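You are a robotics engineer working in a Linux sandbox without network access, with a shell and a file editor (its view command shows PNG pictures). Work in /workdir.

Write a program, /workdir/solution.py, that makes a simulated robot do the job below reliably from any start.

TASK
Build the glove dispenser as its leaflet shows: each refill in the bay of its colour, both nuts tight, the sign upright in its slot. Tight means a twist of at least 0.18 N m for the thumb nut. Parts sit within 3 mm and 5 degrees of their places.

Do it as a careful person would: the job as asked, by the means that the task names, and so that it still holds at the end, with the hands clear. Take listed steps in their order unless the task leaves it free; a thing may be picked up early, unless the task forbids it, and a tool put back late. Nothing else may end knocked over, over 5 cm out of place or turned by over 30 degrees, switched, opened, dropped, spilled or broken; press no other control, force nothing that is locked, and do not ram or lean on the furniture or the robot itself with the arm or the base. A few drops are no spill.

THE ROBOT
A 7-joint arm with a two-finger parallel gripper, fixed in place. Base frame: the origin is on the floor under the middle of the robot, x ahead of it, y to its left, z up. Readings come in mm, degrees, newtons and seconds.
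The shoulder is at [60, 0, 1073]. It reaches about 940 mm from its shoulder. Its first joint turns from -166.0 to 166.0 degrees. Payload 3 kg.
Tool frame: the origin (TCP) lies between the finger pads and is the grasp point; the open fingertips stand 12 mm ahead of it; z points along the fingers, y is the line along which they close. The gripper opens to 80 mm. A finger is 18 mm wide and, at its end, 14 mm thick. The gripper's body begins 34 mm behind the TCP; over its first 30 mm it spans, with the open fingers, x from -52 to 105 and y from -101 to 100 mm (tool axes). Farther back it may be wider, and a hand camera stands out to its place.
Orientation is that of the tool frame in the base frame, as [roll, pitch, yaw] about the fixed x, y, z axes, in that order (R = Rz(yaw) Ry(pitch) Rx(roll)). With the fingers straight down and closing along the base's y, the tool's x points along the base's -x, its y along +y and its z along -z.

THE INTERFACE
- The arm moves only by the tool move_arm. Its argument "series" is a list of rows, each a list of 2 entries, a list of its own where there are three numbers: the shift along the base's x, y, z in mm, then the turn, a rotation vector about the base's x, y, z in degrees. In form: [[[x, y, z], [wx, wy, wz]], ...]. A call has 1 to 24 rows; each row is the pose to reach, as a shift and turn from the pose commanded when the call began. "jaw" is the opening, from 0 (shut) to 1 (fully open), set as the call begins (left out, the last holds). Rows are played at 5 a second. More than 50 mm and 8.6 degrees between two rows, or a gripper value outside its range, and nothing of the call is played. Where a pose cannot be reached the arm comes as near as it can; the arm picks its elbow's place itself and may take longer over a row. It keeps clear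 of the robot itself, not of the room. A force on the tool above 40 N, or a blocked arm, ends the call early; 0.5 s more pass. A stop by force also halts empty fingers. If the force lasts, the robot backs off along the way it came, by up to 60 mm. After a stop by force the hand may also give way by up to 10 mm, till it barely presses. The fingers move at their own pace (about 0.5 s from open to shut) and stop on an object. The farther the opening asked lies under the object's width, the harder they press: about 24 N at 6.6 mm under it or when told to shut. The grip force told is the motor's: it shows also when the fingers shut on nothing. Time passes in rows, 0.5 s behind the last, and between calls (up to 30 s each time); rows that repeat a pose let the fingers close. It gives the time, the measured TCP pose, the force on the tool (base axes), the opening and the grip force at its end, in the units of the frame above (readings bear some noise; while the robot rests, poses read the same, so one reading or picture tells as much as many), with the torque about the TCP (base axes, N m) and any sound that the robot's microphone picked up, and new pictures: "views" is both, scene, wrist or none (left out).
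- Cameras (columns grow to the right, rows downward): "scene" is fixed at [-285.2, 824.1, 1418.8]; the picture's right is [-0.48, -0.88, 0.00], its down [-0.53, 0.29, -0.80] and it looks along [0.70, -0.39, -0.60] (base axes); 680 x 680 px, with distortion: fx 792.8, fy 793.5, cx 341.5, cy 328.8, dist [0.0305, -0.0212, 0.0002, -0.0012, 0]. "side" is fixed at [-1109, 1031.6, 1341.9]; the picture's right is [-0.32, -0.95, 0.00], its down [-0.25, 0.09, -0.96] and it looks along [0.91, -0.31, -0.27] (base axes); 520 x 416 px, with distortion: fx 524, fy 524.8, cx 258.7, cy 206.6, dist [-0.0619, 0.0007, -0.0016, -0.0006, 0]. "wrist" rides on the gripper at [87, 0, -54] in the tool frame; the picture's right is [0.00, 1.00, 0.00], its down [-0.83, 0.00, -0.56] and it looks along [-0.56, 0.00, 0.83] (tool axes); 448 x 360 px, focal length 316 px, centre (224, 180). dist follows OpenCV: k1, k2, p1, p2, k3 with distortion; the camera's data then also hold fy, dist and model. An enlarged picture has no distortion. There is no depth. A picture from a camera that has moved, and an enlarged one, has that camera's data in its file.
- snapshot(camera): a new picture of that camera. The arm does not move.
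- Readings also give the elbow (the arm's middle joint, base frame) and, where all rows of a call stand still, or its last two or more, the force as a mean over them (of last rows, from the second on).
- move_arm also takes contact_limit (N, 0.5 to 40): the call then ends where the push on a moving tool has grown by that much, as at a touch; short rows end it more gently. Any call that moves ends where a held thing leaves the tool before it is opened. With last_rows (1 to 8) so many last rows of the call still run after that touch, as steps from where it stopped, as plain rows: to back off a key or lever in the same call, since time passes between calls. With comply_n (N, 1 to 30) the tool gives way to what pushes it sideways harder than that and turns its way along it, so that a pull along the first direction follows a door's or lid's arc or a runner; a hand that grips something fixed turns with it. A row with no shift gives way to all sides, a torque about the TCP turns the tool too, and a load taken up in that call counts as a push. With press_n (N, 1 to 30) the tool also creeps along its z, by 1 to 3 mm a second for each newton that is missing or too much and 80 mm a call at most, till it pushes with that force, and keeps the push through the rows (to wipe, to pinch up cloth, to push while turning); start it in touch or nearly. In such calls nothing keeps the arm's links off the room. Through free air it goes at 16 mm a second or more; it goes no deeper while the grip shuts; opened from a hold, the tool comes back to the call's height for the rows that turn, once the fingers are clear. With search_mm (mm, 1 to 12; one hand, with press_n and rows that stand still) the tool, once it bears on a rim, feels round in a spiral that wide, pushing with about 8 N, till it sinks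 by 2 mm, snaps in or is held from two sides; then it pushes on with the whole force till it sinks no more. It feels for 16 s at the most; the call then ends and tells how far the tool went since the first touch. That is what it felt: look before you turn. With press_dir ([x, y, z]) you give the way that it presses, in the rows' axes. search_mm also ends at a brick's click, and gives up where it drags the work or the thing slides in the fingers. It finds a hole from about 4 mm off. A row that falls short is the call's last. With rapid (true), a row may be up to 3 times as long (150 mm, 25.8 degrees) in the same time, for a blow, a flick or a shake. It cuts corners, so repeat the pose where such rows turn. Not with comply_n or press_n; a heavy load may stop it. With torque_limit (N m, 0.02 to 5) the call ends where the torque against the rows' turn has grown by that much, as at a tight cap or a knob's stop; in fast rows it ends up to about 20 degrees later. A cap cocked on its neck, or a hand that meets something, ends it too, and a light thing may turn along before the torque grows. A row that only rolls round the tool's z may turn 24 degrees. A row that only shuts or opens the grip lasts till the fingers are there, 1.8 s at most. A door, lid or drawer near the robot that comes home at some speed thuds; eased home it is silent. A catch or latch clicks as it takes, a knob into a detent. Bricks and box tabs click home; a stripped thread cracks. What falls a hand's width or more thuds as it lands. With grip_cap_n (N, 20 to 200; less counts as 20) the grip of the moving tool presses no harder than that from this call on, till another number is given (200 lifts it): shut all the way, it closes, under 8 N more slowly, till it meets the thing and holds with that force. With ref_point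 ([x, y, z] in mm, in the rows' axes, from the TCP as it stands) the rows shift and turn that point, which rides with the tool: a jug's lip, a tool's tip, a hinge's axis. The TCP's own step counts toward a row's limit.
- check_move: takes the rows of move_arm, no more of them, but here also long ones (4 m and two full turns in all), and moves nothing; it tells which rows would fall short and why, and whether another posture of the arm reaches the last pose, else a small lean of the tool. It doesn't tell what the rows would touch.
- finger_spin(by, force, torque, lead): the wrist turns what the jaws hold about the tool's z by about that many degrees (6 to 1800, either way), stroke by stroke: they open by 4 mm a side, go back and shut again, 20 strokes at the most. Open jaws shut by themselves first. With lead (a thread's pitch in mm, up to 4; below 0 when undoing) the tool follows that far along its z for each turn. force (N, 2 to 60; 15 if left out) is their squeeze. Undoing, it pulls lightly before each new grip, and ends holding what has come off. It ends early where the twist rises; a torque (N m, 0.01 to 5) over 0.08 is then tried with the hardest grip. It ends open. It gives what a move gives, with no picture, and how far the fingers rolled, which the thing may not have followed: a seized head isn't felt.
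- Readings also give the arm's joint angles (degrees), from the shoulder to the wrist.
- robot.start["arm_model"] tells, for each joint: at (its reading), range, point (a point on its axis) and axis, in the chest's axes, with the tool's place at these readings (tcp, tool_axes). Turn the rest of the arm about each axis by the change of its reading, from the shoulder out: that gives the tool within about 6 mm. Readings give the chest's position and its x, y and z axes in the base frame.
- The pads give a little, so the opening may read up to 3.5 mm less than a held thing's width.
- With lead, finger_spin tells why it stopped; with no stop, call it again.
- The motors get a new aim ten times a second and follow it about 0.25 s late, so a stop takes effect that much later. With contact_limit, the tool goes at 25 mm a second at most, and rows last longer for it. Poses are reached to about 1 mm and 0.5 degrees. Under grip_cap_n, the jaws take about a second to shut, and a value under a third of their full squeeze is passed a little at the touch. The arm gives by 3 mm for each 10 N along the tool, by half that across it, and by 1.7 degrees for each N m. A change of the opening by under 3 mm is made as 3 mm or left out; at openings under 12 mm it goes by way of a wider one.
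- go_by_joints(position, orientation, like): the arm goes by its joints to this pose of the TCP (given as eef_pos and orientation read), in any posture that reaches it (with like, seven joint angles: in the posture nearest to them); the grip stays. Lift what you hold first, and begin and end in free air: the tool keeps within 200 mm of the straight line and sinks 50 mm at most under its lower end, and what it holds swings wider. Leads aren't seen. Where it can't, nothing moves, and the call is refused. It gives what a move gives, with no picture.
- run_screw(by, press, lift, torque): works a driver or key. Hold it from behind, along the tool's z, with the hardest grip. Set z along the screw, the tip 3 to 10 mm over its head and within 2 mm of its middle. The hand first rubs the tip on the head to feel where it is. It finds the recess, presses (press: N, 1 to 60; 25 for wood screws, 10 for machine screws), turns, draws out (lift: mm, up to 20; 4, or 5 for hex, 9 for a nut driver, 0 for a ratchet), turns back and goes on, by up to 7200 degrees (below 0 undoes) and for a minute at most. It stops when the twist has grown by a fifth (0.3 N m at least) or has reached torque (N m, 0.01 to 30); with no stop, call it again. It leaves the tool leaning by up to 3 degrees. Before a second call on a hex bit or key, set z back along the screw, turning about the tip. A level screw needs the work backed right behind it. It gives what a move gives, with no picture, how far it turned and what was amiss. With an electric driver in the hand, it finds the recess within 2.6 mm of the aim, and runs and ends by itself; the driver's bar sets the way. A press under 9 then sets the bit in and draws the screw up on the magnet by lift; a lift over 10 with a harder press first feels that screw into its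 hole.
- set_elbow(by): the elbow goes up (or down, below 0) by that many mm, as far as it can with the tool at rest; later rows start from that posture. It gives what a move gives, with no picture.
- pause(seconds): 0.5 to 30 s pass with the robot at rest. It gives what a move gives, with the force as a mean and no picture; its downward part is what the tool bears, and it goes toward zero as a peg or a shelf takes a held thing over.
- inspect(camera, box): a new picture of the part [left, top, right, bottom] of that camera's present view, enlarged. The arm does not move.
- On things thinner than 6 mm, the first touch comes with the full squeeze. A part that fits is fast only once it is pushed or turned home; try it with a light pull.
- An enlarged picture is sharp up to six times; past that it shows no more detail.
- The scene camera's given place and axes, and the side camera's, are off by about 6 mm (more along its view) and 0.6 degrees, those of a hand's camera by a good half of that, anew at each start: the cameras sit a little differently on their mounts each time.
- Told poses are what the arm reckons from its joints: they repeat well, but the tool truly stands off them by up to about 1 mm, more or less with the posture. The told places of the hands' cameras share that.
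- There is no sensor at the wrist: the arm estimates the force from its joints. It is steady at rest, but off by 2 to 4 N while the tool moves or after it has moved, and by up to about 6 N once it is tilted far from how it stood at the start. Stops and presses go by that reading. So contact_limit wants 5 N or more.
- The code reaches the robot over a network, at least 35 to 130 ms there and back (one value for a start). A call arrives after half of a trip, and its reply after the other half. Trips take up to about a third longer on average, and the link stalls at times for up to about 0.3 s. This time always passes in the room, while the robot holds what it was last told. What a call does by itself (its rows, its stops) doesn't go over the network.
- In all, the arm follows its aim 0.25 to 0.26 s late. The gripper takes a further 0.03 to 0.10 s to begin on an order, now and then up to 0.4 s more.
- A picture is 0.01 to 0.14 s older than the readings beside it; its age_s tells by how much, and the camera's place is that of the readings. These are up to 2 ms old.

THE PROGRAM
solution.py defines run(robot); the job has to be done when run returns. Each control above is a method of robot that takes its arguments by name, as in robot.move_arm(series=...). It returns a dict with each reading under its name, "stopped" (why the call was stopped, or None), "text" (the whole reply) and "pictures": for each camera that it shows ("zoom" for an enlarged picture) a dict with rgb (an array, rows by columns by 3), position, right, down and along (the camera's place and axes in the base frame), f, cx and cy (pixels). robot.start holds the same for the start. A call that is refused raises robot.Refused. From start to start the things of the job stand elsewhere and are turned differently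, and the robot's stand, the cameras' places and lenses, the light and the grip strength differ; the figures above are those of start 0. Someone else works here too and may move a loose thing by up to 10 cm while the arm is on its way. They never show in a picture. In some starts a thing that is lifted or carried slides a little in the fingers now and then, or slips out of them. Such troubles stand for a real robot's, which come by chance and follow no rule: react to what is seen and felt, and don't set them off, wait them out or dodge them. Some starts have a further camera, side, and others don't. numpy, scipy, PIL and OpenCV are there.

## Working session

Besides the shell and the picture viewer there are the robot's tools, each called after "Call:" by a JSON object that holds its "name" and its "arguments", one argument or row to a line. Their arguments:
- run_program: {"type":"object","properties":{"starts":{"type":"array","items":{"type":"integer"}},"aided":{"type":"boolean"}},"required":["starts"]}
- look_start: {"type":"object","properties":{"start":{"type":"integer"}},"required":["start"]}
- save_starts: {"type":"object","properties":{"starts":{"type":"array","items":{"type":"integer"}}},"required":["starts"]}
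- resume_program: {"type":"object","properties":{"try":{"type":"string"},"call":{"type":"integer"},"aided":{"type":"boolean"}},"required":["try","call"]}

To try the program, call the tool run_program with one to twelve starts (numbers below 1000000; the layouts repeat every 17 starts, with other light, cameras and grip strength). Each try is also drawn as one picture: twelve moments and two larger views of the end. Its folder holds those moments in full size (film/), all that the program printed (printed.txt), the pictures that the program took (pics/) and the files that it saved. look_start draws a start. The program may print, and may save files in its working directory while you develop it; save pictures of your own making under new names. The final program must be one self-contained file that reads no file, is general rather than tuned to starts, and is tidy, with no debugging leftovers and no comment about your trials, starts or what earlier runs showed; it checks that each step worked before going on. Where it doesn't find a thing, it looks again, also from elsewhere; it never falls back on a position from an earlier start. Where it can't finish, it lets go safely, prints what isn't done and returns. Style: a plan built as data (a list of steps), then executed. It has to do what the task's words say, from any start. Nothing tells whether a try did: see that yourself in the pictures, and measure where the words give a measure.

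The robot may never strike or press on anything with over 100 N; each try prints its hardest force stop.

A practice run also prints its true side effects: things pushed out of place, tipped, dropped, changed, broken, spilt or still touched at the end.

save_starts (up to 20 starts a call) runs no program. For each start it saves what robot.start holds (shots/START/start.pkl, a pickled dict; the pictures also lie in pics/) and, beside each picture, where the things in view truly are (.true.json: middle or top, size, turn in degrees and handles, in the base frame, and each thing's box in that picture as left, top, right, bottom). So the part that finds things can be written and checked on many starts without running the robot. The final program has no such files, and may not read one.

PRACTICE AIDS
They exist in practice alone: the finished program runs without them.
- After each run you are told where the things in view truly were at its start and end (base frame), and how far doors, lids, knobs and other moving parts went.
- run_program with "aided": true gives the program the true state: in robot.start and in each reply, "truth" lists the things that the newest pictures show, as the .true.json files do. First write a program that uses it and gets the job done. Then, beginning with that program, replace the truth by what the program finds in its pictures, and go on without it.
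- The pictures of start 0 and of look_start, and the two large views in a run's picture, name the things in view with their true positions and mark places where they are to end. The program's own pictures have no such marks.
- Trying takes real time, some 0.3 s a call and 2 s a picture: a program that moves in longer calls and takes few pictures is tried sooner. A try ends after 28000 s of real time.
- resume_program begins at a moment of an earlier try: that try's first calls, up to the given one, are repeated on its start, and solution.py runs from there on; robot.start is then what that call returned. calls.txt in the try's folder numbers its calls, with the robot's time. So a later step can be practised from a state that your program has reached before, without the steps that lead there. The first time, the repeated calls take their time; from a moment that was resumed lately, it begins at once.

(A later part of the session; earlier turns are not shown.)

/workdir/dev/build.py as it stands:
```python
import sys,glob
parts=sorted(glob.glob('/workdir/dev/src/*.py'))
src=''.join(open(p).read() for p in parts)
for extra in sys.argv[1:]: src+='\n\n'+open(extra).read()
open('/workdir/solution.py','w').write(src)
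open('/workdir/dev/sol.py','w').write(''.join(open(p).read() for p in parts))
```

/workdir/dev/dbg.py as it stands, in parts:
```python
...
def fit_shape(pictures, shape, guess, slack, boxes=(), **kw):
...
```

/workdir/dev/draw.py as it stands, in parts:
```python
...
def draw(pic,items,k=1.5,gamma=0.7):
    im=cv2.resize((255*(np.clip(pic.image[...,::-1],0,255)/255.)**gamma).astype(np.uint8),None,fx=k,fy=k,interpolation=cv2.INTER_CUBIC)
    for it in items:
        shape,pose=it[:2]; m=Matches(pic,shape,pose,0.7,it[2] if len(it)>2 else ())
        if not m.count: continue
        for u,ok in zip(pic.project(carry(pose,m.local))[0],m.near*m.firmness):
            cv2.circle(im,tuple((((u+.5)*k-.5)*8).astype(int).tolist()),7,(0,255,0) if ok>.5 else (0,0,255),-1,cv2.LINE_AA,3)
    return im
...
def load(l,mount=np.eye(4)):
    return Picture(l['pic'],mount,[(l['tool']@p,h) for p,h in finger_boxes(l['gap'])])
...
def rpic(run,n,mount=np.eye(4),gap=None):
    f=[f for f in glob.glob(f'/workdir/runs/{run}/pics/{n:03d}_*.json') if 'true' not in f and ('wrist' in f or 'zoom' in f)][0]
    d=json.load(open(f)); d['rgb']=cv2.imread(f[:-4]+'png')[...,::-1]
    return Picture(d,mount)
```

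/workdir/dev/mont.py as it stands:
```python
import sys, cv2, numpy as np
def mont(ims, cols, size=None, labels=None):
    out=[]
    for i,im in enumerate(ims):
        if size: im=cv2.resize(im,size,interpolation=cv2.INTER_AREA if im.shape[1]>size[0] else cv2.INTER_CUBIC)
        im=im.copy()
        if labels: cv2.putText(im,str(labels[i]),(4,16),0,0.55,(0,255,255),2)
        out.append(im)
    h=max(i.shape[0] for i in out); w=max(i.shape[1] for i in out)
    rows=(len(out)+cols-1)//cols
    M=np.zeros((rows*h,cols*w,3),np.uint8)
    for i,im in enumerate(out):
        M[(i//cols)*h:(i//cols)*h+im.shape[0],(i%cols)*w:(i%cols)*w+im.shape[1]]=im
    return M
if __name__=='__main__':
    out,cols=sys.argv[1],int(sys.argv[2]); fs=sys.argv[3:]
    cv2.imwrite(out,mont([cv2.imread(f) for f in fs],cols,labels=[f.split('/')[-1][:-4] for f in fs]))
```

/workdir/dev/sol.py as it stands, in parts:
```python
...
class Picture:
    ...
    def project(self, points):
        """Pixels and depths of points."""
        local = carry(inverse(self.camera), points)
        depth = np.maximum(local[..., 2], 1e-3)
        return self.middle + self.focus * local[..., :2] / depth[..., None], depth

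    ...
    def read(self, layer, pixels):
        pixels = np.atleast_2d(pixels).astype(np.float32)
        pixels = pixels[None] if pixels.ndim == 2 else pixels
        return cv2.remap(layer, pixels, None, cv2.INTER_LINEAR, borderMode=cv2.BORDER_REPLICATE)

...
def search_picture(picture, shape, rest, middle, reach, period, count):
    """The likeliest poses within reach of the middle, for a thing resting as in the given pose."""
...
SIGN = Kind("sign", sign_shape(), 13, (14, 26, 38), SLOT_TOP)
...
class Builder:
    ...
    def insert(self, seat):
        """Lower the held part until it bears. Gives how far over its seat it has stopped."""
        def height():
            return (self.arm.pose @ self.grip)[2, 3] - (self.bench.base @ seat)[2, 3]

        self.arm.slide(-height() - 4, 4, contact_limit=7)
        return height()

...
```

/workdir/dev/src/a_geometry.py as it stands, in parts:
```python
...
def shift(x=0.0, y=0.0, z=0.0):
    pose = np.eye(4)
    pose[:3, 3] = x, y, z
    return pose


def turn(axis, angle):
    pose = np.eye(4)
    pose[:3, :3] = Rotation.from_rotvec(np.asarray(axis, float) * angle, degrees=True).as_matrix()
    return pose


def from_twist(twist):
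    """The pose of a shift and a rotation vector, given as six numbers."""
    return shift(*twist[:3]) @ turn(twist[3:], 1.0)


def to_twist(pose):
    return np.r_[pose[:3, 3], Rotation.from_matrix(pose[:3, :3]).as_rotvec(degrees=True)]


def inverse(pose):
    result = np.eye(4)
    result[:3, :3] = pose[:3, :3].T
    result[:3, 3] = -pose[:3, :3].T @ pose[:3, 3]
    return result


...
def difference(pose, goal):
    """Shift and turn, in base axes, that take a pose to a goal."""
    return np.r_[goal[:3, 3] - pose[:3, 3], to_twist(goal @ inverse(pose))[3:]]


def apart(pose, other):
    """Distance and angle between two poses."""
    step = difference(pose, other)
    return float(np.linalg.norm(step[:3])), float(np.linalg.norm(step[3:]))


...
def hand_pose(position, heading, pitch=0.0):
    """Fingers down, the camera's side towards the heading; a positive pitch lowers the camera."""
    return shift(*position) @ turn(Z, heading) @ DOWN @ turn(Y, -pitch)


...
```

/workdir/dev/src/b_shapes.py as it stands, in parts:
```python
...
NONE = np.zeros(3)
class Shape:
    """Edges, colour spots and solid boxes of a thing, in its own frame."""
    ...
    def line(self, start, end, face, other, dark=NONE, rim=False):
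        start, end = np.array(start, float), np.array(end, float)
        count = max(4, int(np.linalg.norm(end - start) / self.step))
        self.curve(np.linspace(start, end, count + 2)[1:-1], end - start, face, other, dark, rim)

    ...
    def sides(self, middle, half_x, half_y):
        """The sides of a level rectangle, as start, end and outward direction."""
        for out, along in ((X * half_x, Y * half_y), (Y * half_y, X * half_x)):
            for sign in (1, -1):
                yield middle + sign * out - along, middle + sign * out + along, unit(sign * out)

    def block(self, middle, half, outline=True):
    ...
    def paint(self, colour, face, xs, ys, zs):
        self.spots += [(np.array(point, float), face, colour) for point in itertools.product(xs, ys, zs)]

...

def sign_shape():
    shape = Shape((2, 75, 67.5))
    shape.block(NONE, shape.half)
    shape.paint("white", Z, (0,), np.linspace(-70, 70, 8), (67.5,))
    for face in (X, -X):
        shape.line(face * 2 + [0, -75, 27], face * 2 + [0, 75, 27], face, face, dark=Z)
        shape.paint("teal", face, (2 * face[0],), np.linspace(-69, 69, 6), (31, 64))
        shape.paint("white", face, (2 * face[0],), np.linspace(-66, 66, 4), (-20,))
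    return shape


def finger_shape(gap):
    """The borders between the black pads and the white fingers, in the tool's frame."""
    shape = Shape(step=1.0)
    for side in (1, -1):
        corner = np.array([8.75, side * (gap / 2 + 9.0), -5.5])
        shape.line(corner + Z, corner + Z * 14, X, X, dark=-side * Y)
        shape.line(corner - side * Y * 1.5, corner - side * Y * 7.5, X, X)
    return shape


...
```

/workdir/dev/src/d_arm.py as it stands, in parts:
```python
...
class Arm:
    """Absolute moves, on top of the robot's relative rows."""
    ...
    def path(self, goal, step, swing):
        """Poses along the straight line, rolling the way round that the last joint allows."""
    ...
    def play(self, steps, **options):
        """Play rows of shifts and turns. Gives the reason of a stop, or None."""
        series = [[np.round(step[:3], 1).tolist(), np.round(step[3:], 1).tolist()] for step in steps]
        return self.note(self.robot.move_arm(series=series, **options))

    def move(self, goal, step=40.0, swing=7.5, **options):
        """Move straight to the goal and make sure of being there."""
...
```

View /workdir/v/a.png

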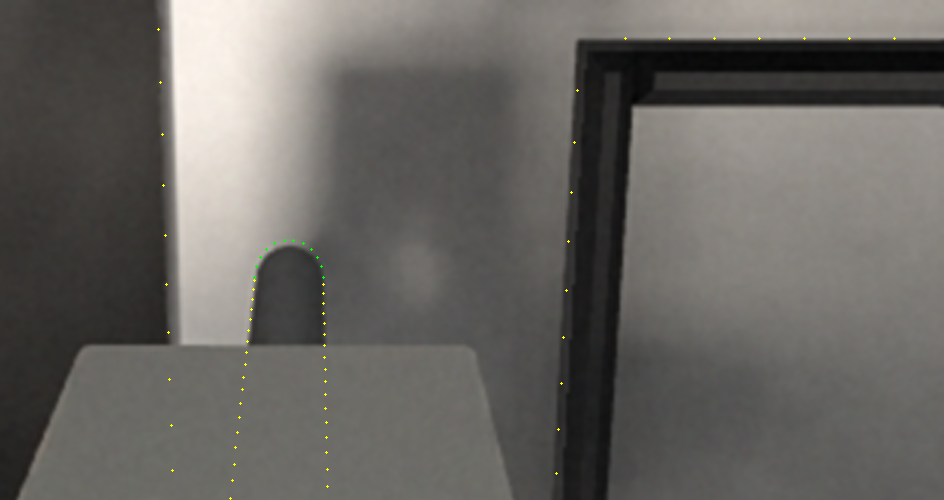

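```bash
cd /workdir && cat > dev/e_step.py <<'E'
import pickle
def run(robot):
    arm=Arm(robot); rng=np.random.default_rng(0); L=[]
    arm.move(hand_pose((480,430,950),30))
    def go(step,tag,n=2,**o):
        t=arm.reply['time_s']
        arm.play([np.array(step,float)]*n,**o); L.append((tag,np.array(step,float),arm.pose.copy(),arm.reply['time_s']-t,arm.reply['stopped']))
    go([0]*6,'z')
    for a in (0,3,5):
        for sgn in (1,-1):
            for i in range(7):
                s=np.zeros(6); s[a]=sgn*(0.2 if a<3 else 0.1); go(s,f'a{a}',n=1,contact_limit=20)
    for i in range(24): go(np.r_[np.round(rng.uniform(-1.,1.,2),1),(-1)**i*2,np.round(rng.uniform(-.3,.3,3),1)],'r',n=1,contact_limit=20)
    pickle.dump(L,open('log.pkl','wb'))
E
python dev/build.py dev/e_step.py
```

```text
(no output)
```

Call:
{"name": "run_program", "arguments": {
  "starts": [0],
  "aided": true
}}

```text
start 0: the program ran to its end; ended at 57 s after 69 calls; force stops 0; side effects: none; picture: runs/013_start0/film.png
truly, at the start (base frame, mm): dispenser base middle [435.0, 480.0, 774.0], turned -47.0 degrees; side cheek middle [195.0, 643.0, 760.0], turned -41.0 degrees; side cheek middle [255.0, 591.0, 760.0], turned -41.0 degrees; blue glove refill middle [277.0, 778.0, 760.0], turned -41.0 degrees; green glove refill middle [327.0, 735.0, 760.0], turned -41.0 degrees; orange glove refill middle [377.0, 692.0, 760.0], turned -41.0 degrees; keeper bar middle [622.0, 351.0, 729.0], turned 37.0 degrees; gloves sign middle [730.0, 315.0, 791.0], turned 37.0 degrees; thumb nut middle [626.0, 245.0, 731.0], turned -53.0 degrees; thumb nut middle [578.0, 209.0, 731.0], turned -53.0 degrees
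truly, at the end (base frame, mm): dispenser base middle [435.0, 480.0, 774.0], turned -47.0 degrees; side cheek middle [195.0, 643.0, 760.0], turned -41.0 degrees; side cheek middle [255.0, 591.0, 760.0], turned -41.0 degrees; blue glove refill middle [277.0, 778.0, 760.0], turned -41.0 degrees; green glove refill middle [327.0, 735.0, 760.0], turned -41.0 degrees; orange glove refill middle [377.0, 692.0, 760.0], turned -41.0 degrees; keeper bar middle [622.0, 351.0, 729.0], turned 37.0 degrees; gloves sign middle [730.0, 315.0, 791.0], turned 37.0 degrees; thumb nut middle [626.0, 245.0, 731.0], turned -53.0 degrees; thumb nut middle [578.0, 209.0, 731.0], turned -53.0 degrees; dispenser fittings tray middle [651.0, 313.0, 729.0], turned -53.0 degrees; refill tray middle [276.0, 676.0, 725.0], turned -41.0 degrees; glove dispenser leaflet middle [862.0, 561.0, 853.0], turned -45.0 degrees
```

```bash
cd /workdir && python - <<'E'
import sys; sys.path.insert(0,'dev')
from draw import *
L=pickle.load(open('runs/013_start0/log.pkl','rb'))
P0=L[0][2]; c=np.zeros(6)
for i,(tag,s,P,t,o) in enumerate(L):
    c+=s
    d=difference(P0,P)
    if tag=='r': print(tag,d-c,round(t,1),o)
    elif tag!='z': a=int(tag[1]); print(f'{c[a]:.1f}>{d[a]:.2f}',end=' ' if i%14 else '\n')
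E
```

```text
0.2>1.40 0.4>1.30 0.6>1.40 0.8>1.30 1.0>1.30 1.2>1.30 1.4>2.40 1.2>2.30 1.0>1.10 0.8>1.20 0.6>1.20 0.4>1.20 0.2>1.20 0.0>1.20
0.1>0.00 0.2>0.00 0.3>0.46 0.4>0.46 0.5>0.46 0.6>0.66 0.7>0.66 0.6>0.66 0.5>0.66 0.4>0.66 0.3>0.66 0.2>0.66 0.1>-0.05 0.0>0.00
0.1>0.50 0.2>0.50 0.3>0.50 0.4>0.50 0.5>0.50 0.6>1.10 0.7>1.00 0.6>1.00 0.5>1.00 0.4>0.50 0.3>0.50 0.2>0.50 0.1>0.50 0.0>0.50
r [ 0.1   1.   -0.6   0.05 -0.07  0.4 ] 0.7 None
r [ 0.4   0.1   0.3  -0.05 -0.07 -0.  ] 0.8 None
r [ 0.8   0.5  -0.6   0.27 -0.05  0.4 ] 0.7 None
r [ 0.4   0.2  -0.5   0.13  0.08  0.4 ] 0.9 None
r [ 0.7   0.1  -0.3   0.12  0.03  0.3 ] 0.7 None
r [ 0.9   0.2  -0.7  -0.18 -0.07  0.2 ] 0.7 None
r [0.6  0.4  0.2  0.26 0.21 0.2 ] 0.8 None
r [ 0.7   0.4  -0.3   0.06 -0.09  0.3 ] 0.7 None
r [ 0.6   0.8  -0.1  -0.04  0.01  0.4 ] 0.8 None
r [ 0.2  -0.2  -0.2   0.24 -0.04  0.2 ] 0.7 None
r [ 0.6  -0.2   0.1   0.04  0.26  0.3 ] 0.8 None
r [0.2  0.4  0.   0.34 0.18 0.11] 0.7 None
r [ 0.1  0.3 -0.6  0.3 -0.2  0.3] 0.8 None
r [ 1.3  0.7  0.  -0.  -0.1  0.4] 0.7 None
r [ 0.9   0.4  -0.6   0.19  0.06  0.41] 0.8 None
r [ 0.5   0.4  -0.4   0.14  0.14  0.41] 0.7 None
r [ 0.9  -0.    0.    0.14 -0.06  0.51] 0.8 None
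r [ 0.8   0.2  -0.9   0.25  0.03  0.41] 0.8 None
r [ 0.3   0.2  -0.3   0.09  0.02  0.11] 0.7 None
r [ 0.6   0.4  -0.4   0.03  0.2   0.51] 0.8 None
r [ 0.2   0.9  -0.3  -0.17 -0.1   0.51] 0.7 None
r [ 0.5   0.9  -0.2   0.05 -0.08  0.42] 0.8 None
r [ 0.4  -0.   -1.    0.27  0.06  0.22] 0.7 None
r [ 0.8  -0.3   0.1   0.2   0.1   0.11] 0.8 None
```

```bash
cd /workdir/runs/012_start0 && grep -A4 "PROBE centre" printed.txt | cut -c1-330; grep -c move_a printed.txt; python ../../dev/mont.py ../../v/a.png 4 pics/0{19,21,24,26,29,32,34,37}_wrist.png
```

```text
PROBE centre [-0.03 -0.86]
  #120 t192 move_a 2 [[1.2, 1.1, 0.0], [0.0, 0.0, 0.0]]  -> [357.2, 558.9, 894.3] F[1.7, 0.0, -1.9] g18.1/23.7 q7 -152.1 ez 1314 
  #121 t197 move_a 24 [[-0.0, -0.0, -104.8], [0.0, 0.0, 0.0]] {'contact_limit': 7} -> [358.4, 559.2, 792.9] F[1.1, 1.0, 0.8] g18.1/23.8 q7 -149.8 ez 1266 stopped in row 24: the force on the tool changed by as much as was asked; the commanded pose now lies on the row's line, as far along as the tool got
     TEXT wrist_torque: [-0.11, 0.02, -0.1] | stopped in row 24: the force on the tool changed by as much as was asked; the commanded pose now lies on the row's line, as far along as the tool got
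cheek height -0.5848904723285386
--
PROBE centre [ 0.05 -1.3 ]
  #195 t289 move_a 2 [[1.2, 1.1, 0.0], [0.0, 0.0, 0.0]]  -> [506.0, 398.3, 894.1] F[2.2, -0.7, -1.3] g18.1/24.3 q7 -178.3 ez 1335 
  #196 t290 move_a 24 [[-0.0, -0.0, -105.0], [0.0, 0.0, 0.0]] {'contact_limit': 7} -> [506.3, 398.6, 875.8] F[0.8, -0.7, 0.2] g18.1/24.0 q7 -177.9 ez 1328 stopped in row 6: the force on the tool changed by as much as was asked; the commanded pose now lies on the row's line, as far along as the tool got
     TEXT wrist_torque: [0.11, -0.1, 0.04] | stopped in row 6: the force on the tool changed by as much as was asked; the commanded pose now lies on the row's line, as far along as the tool got
! insert: not in 82.7
155
```

View /workdir/v/a.png

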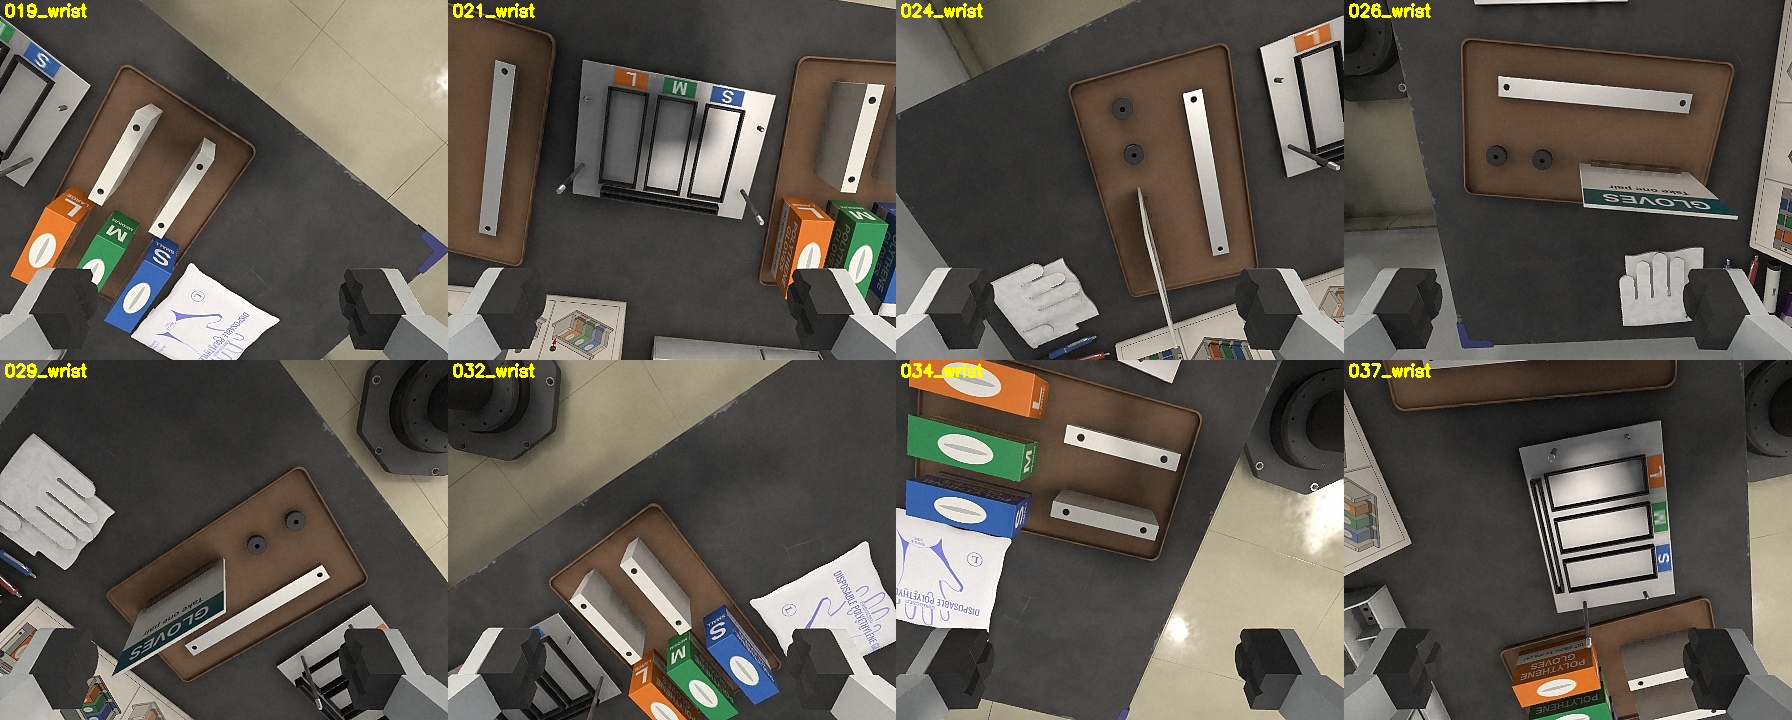

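```bash
cd /workdir && cat > dev/v7.py <<'E'
from draw import *
M=from_twist([2.64,3.25,1.85,0.35,-0.04,0.02]); ims=[]
sh=SIGN.shape
for n in (24,26,29):
    p=rpic('012_start0',n,M)
    G=search_picture(p,sh,shift(z=725+67.5),np.array([650,300,720]),300,180,6)
    T=shift(731,317,791.5)@turn(Z,127)
    print([np.round(apart(T,g)[0]) for g in G])
    f=fit_shape([p],sh,T,(10,10,1.5,.5,.5,10)); print(f.support,f.colour,f.seen,f.pose[:3,3],to_twist(inverse(T)@f.pose))
    im=draw(p,[(sh,f.pose)],k=4); u=(p.project(f.pose[:3,3])[0]*4).astype(int); x=max(0,u[0]-400); y=max(0,min(u[1]-350,im.shape[0]-700))
    ims.append(im[y:y+700,x:x+800])
cv2.imwrite('v/a.png',mont(ims,3))
E
python dev/v7.py
```

```text
[np.float64(125.0), np.float64(40.0), np.float64(35.0), np.float64(147.0), np.float64(139.0), np.float64(53.0)]
0.8988069064965608 1.0 1.0 [731.95 317.84 790.09] [ 0.1  -1.26 -1.41 -0.46  0.41 -0.49]
[np.float64(5.0), np.float64(18.0), np.float64(119.0), np.float64(140.0), np.float64(129.0), np.float64(232.0)]
0.5954618636690487 0.5388494729995728 1.0 [731.52 316.14 789.47] [-1.    0.1  -2.03 -0.01  0.33  1.  ]
[np.float64(4.0), np.float64(96.0), np.float64(10.0), np.float64(112.0), np.float64(110.0), np.float64(249.0)]
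0.45644124878177383 0.3399701714515686 1.0 [731.42 317.25 790.8 ] [-0.05 -0.49 -0.7  -0.74 -0.56 -0.57]
```

View /workdir/v/a.png

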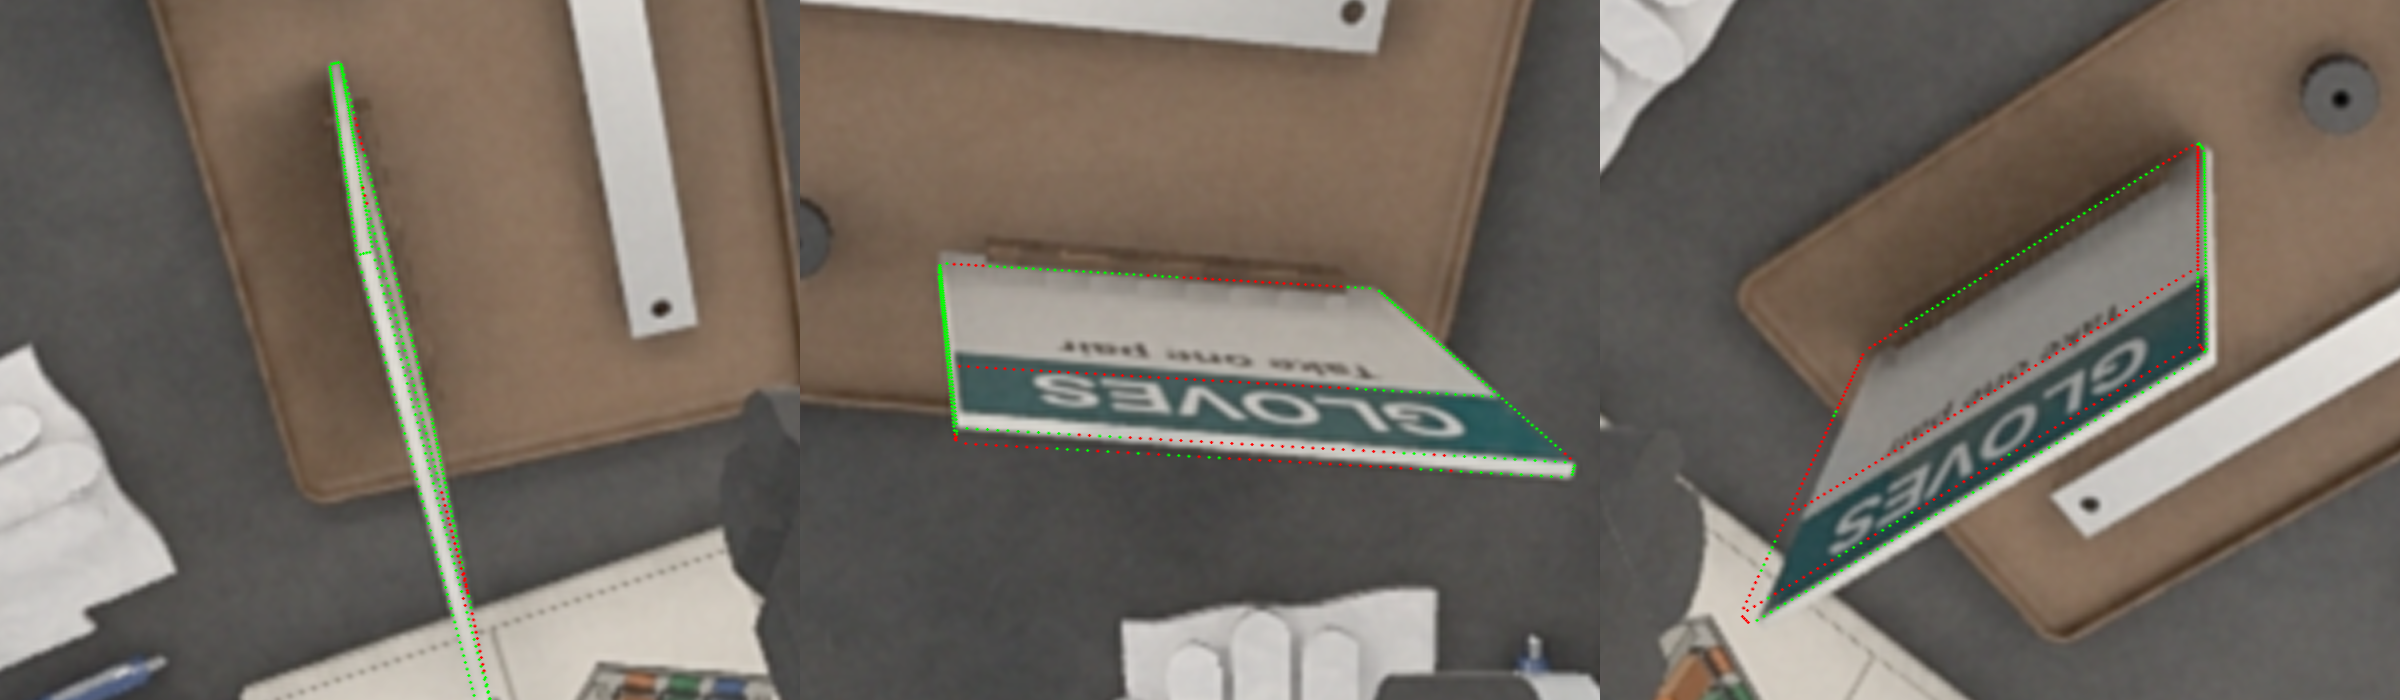

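```bash
cd /workdir && python - <<'E'
p='dev/src/b_shapes.py'; s=open(p).read()
a=s.index('def sign_shape'); b=s.index('def finger_shape')
s=s[:a]+'''def sign_shape():
    shape = Shape((2, 75, 67.5))
    shape.block(NONE, shape.half, outline=False)
    shape.paint("white", Z, (0,), np.linspace(-70, 70, 8), (67.5,))
    for start, end, out in shape.sides(Z * 67.5, 2, 75):
        shape.line(start, end, Z, out, dark=out)
    for face in (X, -X):
        shape.line(face * 2 + [0, -75, 27], face * 2 + [0, 75, 27], face, face, dark=Z)
        shape.paint("teal", face, (2 * face[0],), (-70, -64, -58, 58, 64, 70), (38, 47, 56))
        for end in (Y, -Y):
            corner = face * 2 + end * 75 - Z * 67.5
            shape.line(corner, corner + Z * 135, face, end)
            shape.line(corner, corner - end * 12, face, -Z)
    for end in (Y, -Y):
        shape.line(end * 75 - Z * 67.5 - X * 2, end * 75 - Z * 67.5 + X * 2, end, -Z)
    return shape


'''+s[b:]
open(p,'w').write(s)
E
python dev/build.py; python dev/v7.py
```

```text
[np.float64(53.0), np.float64(2.0), np.float64(71.0), np.float64(134.0), np.float64(22.0), np.float64(140.0)]
0.9080606830619455 1.0 1.0 [732.03 317.8  790.07] [ 0.02 -1.3  -1.43 -0.46  0.51 -0.46]
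[np.float64(4.0), np.float64(20.0), np.float64(35.0), np.float64(129.0), np.float64(14.0), np.float64(236.0)]
0.9957014329483578 0.8915929198265076 1.0 [729.66 317.66 790.34] [ 1.33  0.67 -1.16 -0.15  0.33 -0.57]
[np.float64(3.0), np.float64(31.0), np.float64(15.0), np.float64(39.0), np.float64(96.0), np.float64(56.0)]
0.769707960954048 0.8111162781715393 1.0 [730.55 320.98 791.05] [ 3.45 -2.04 -0.45 -0.16 -0.36 -0.03]
```

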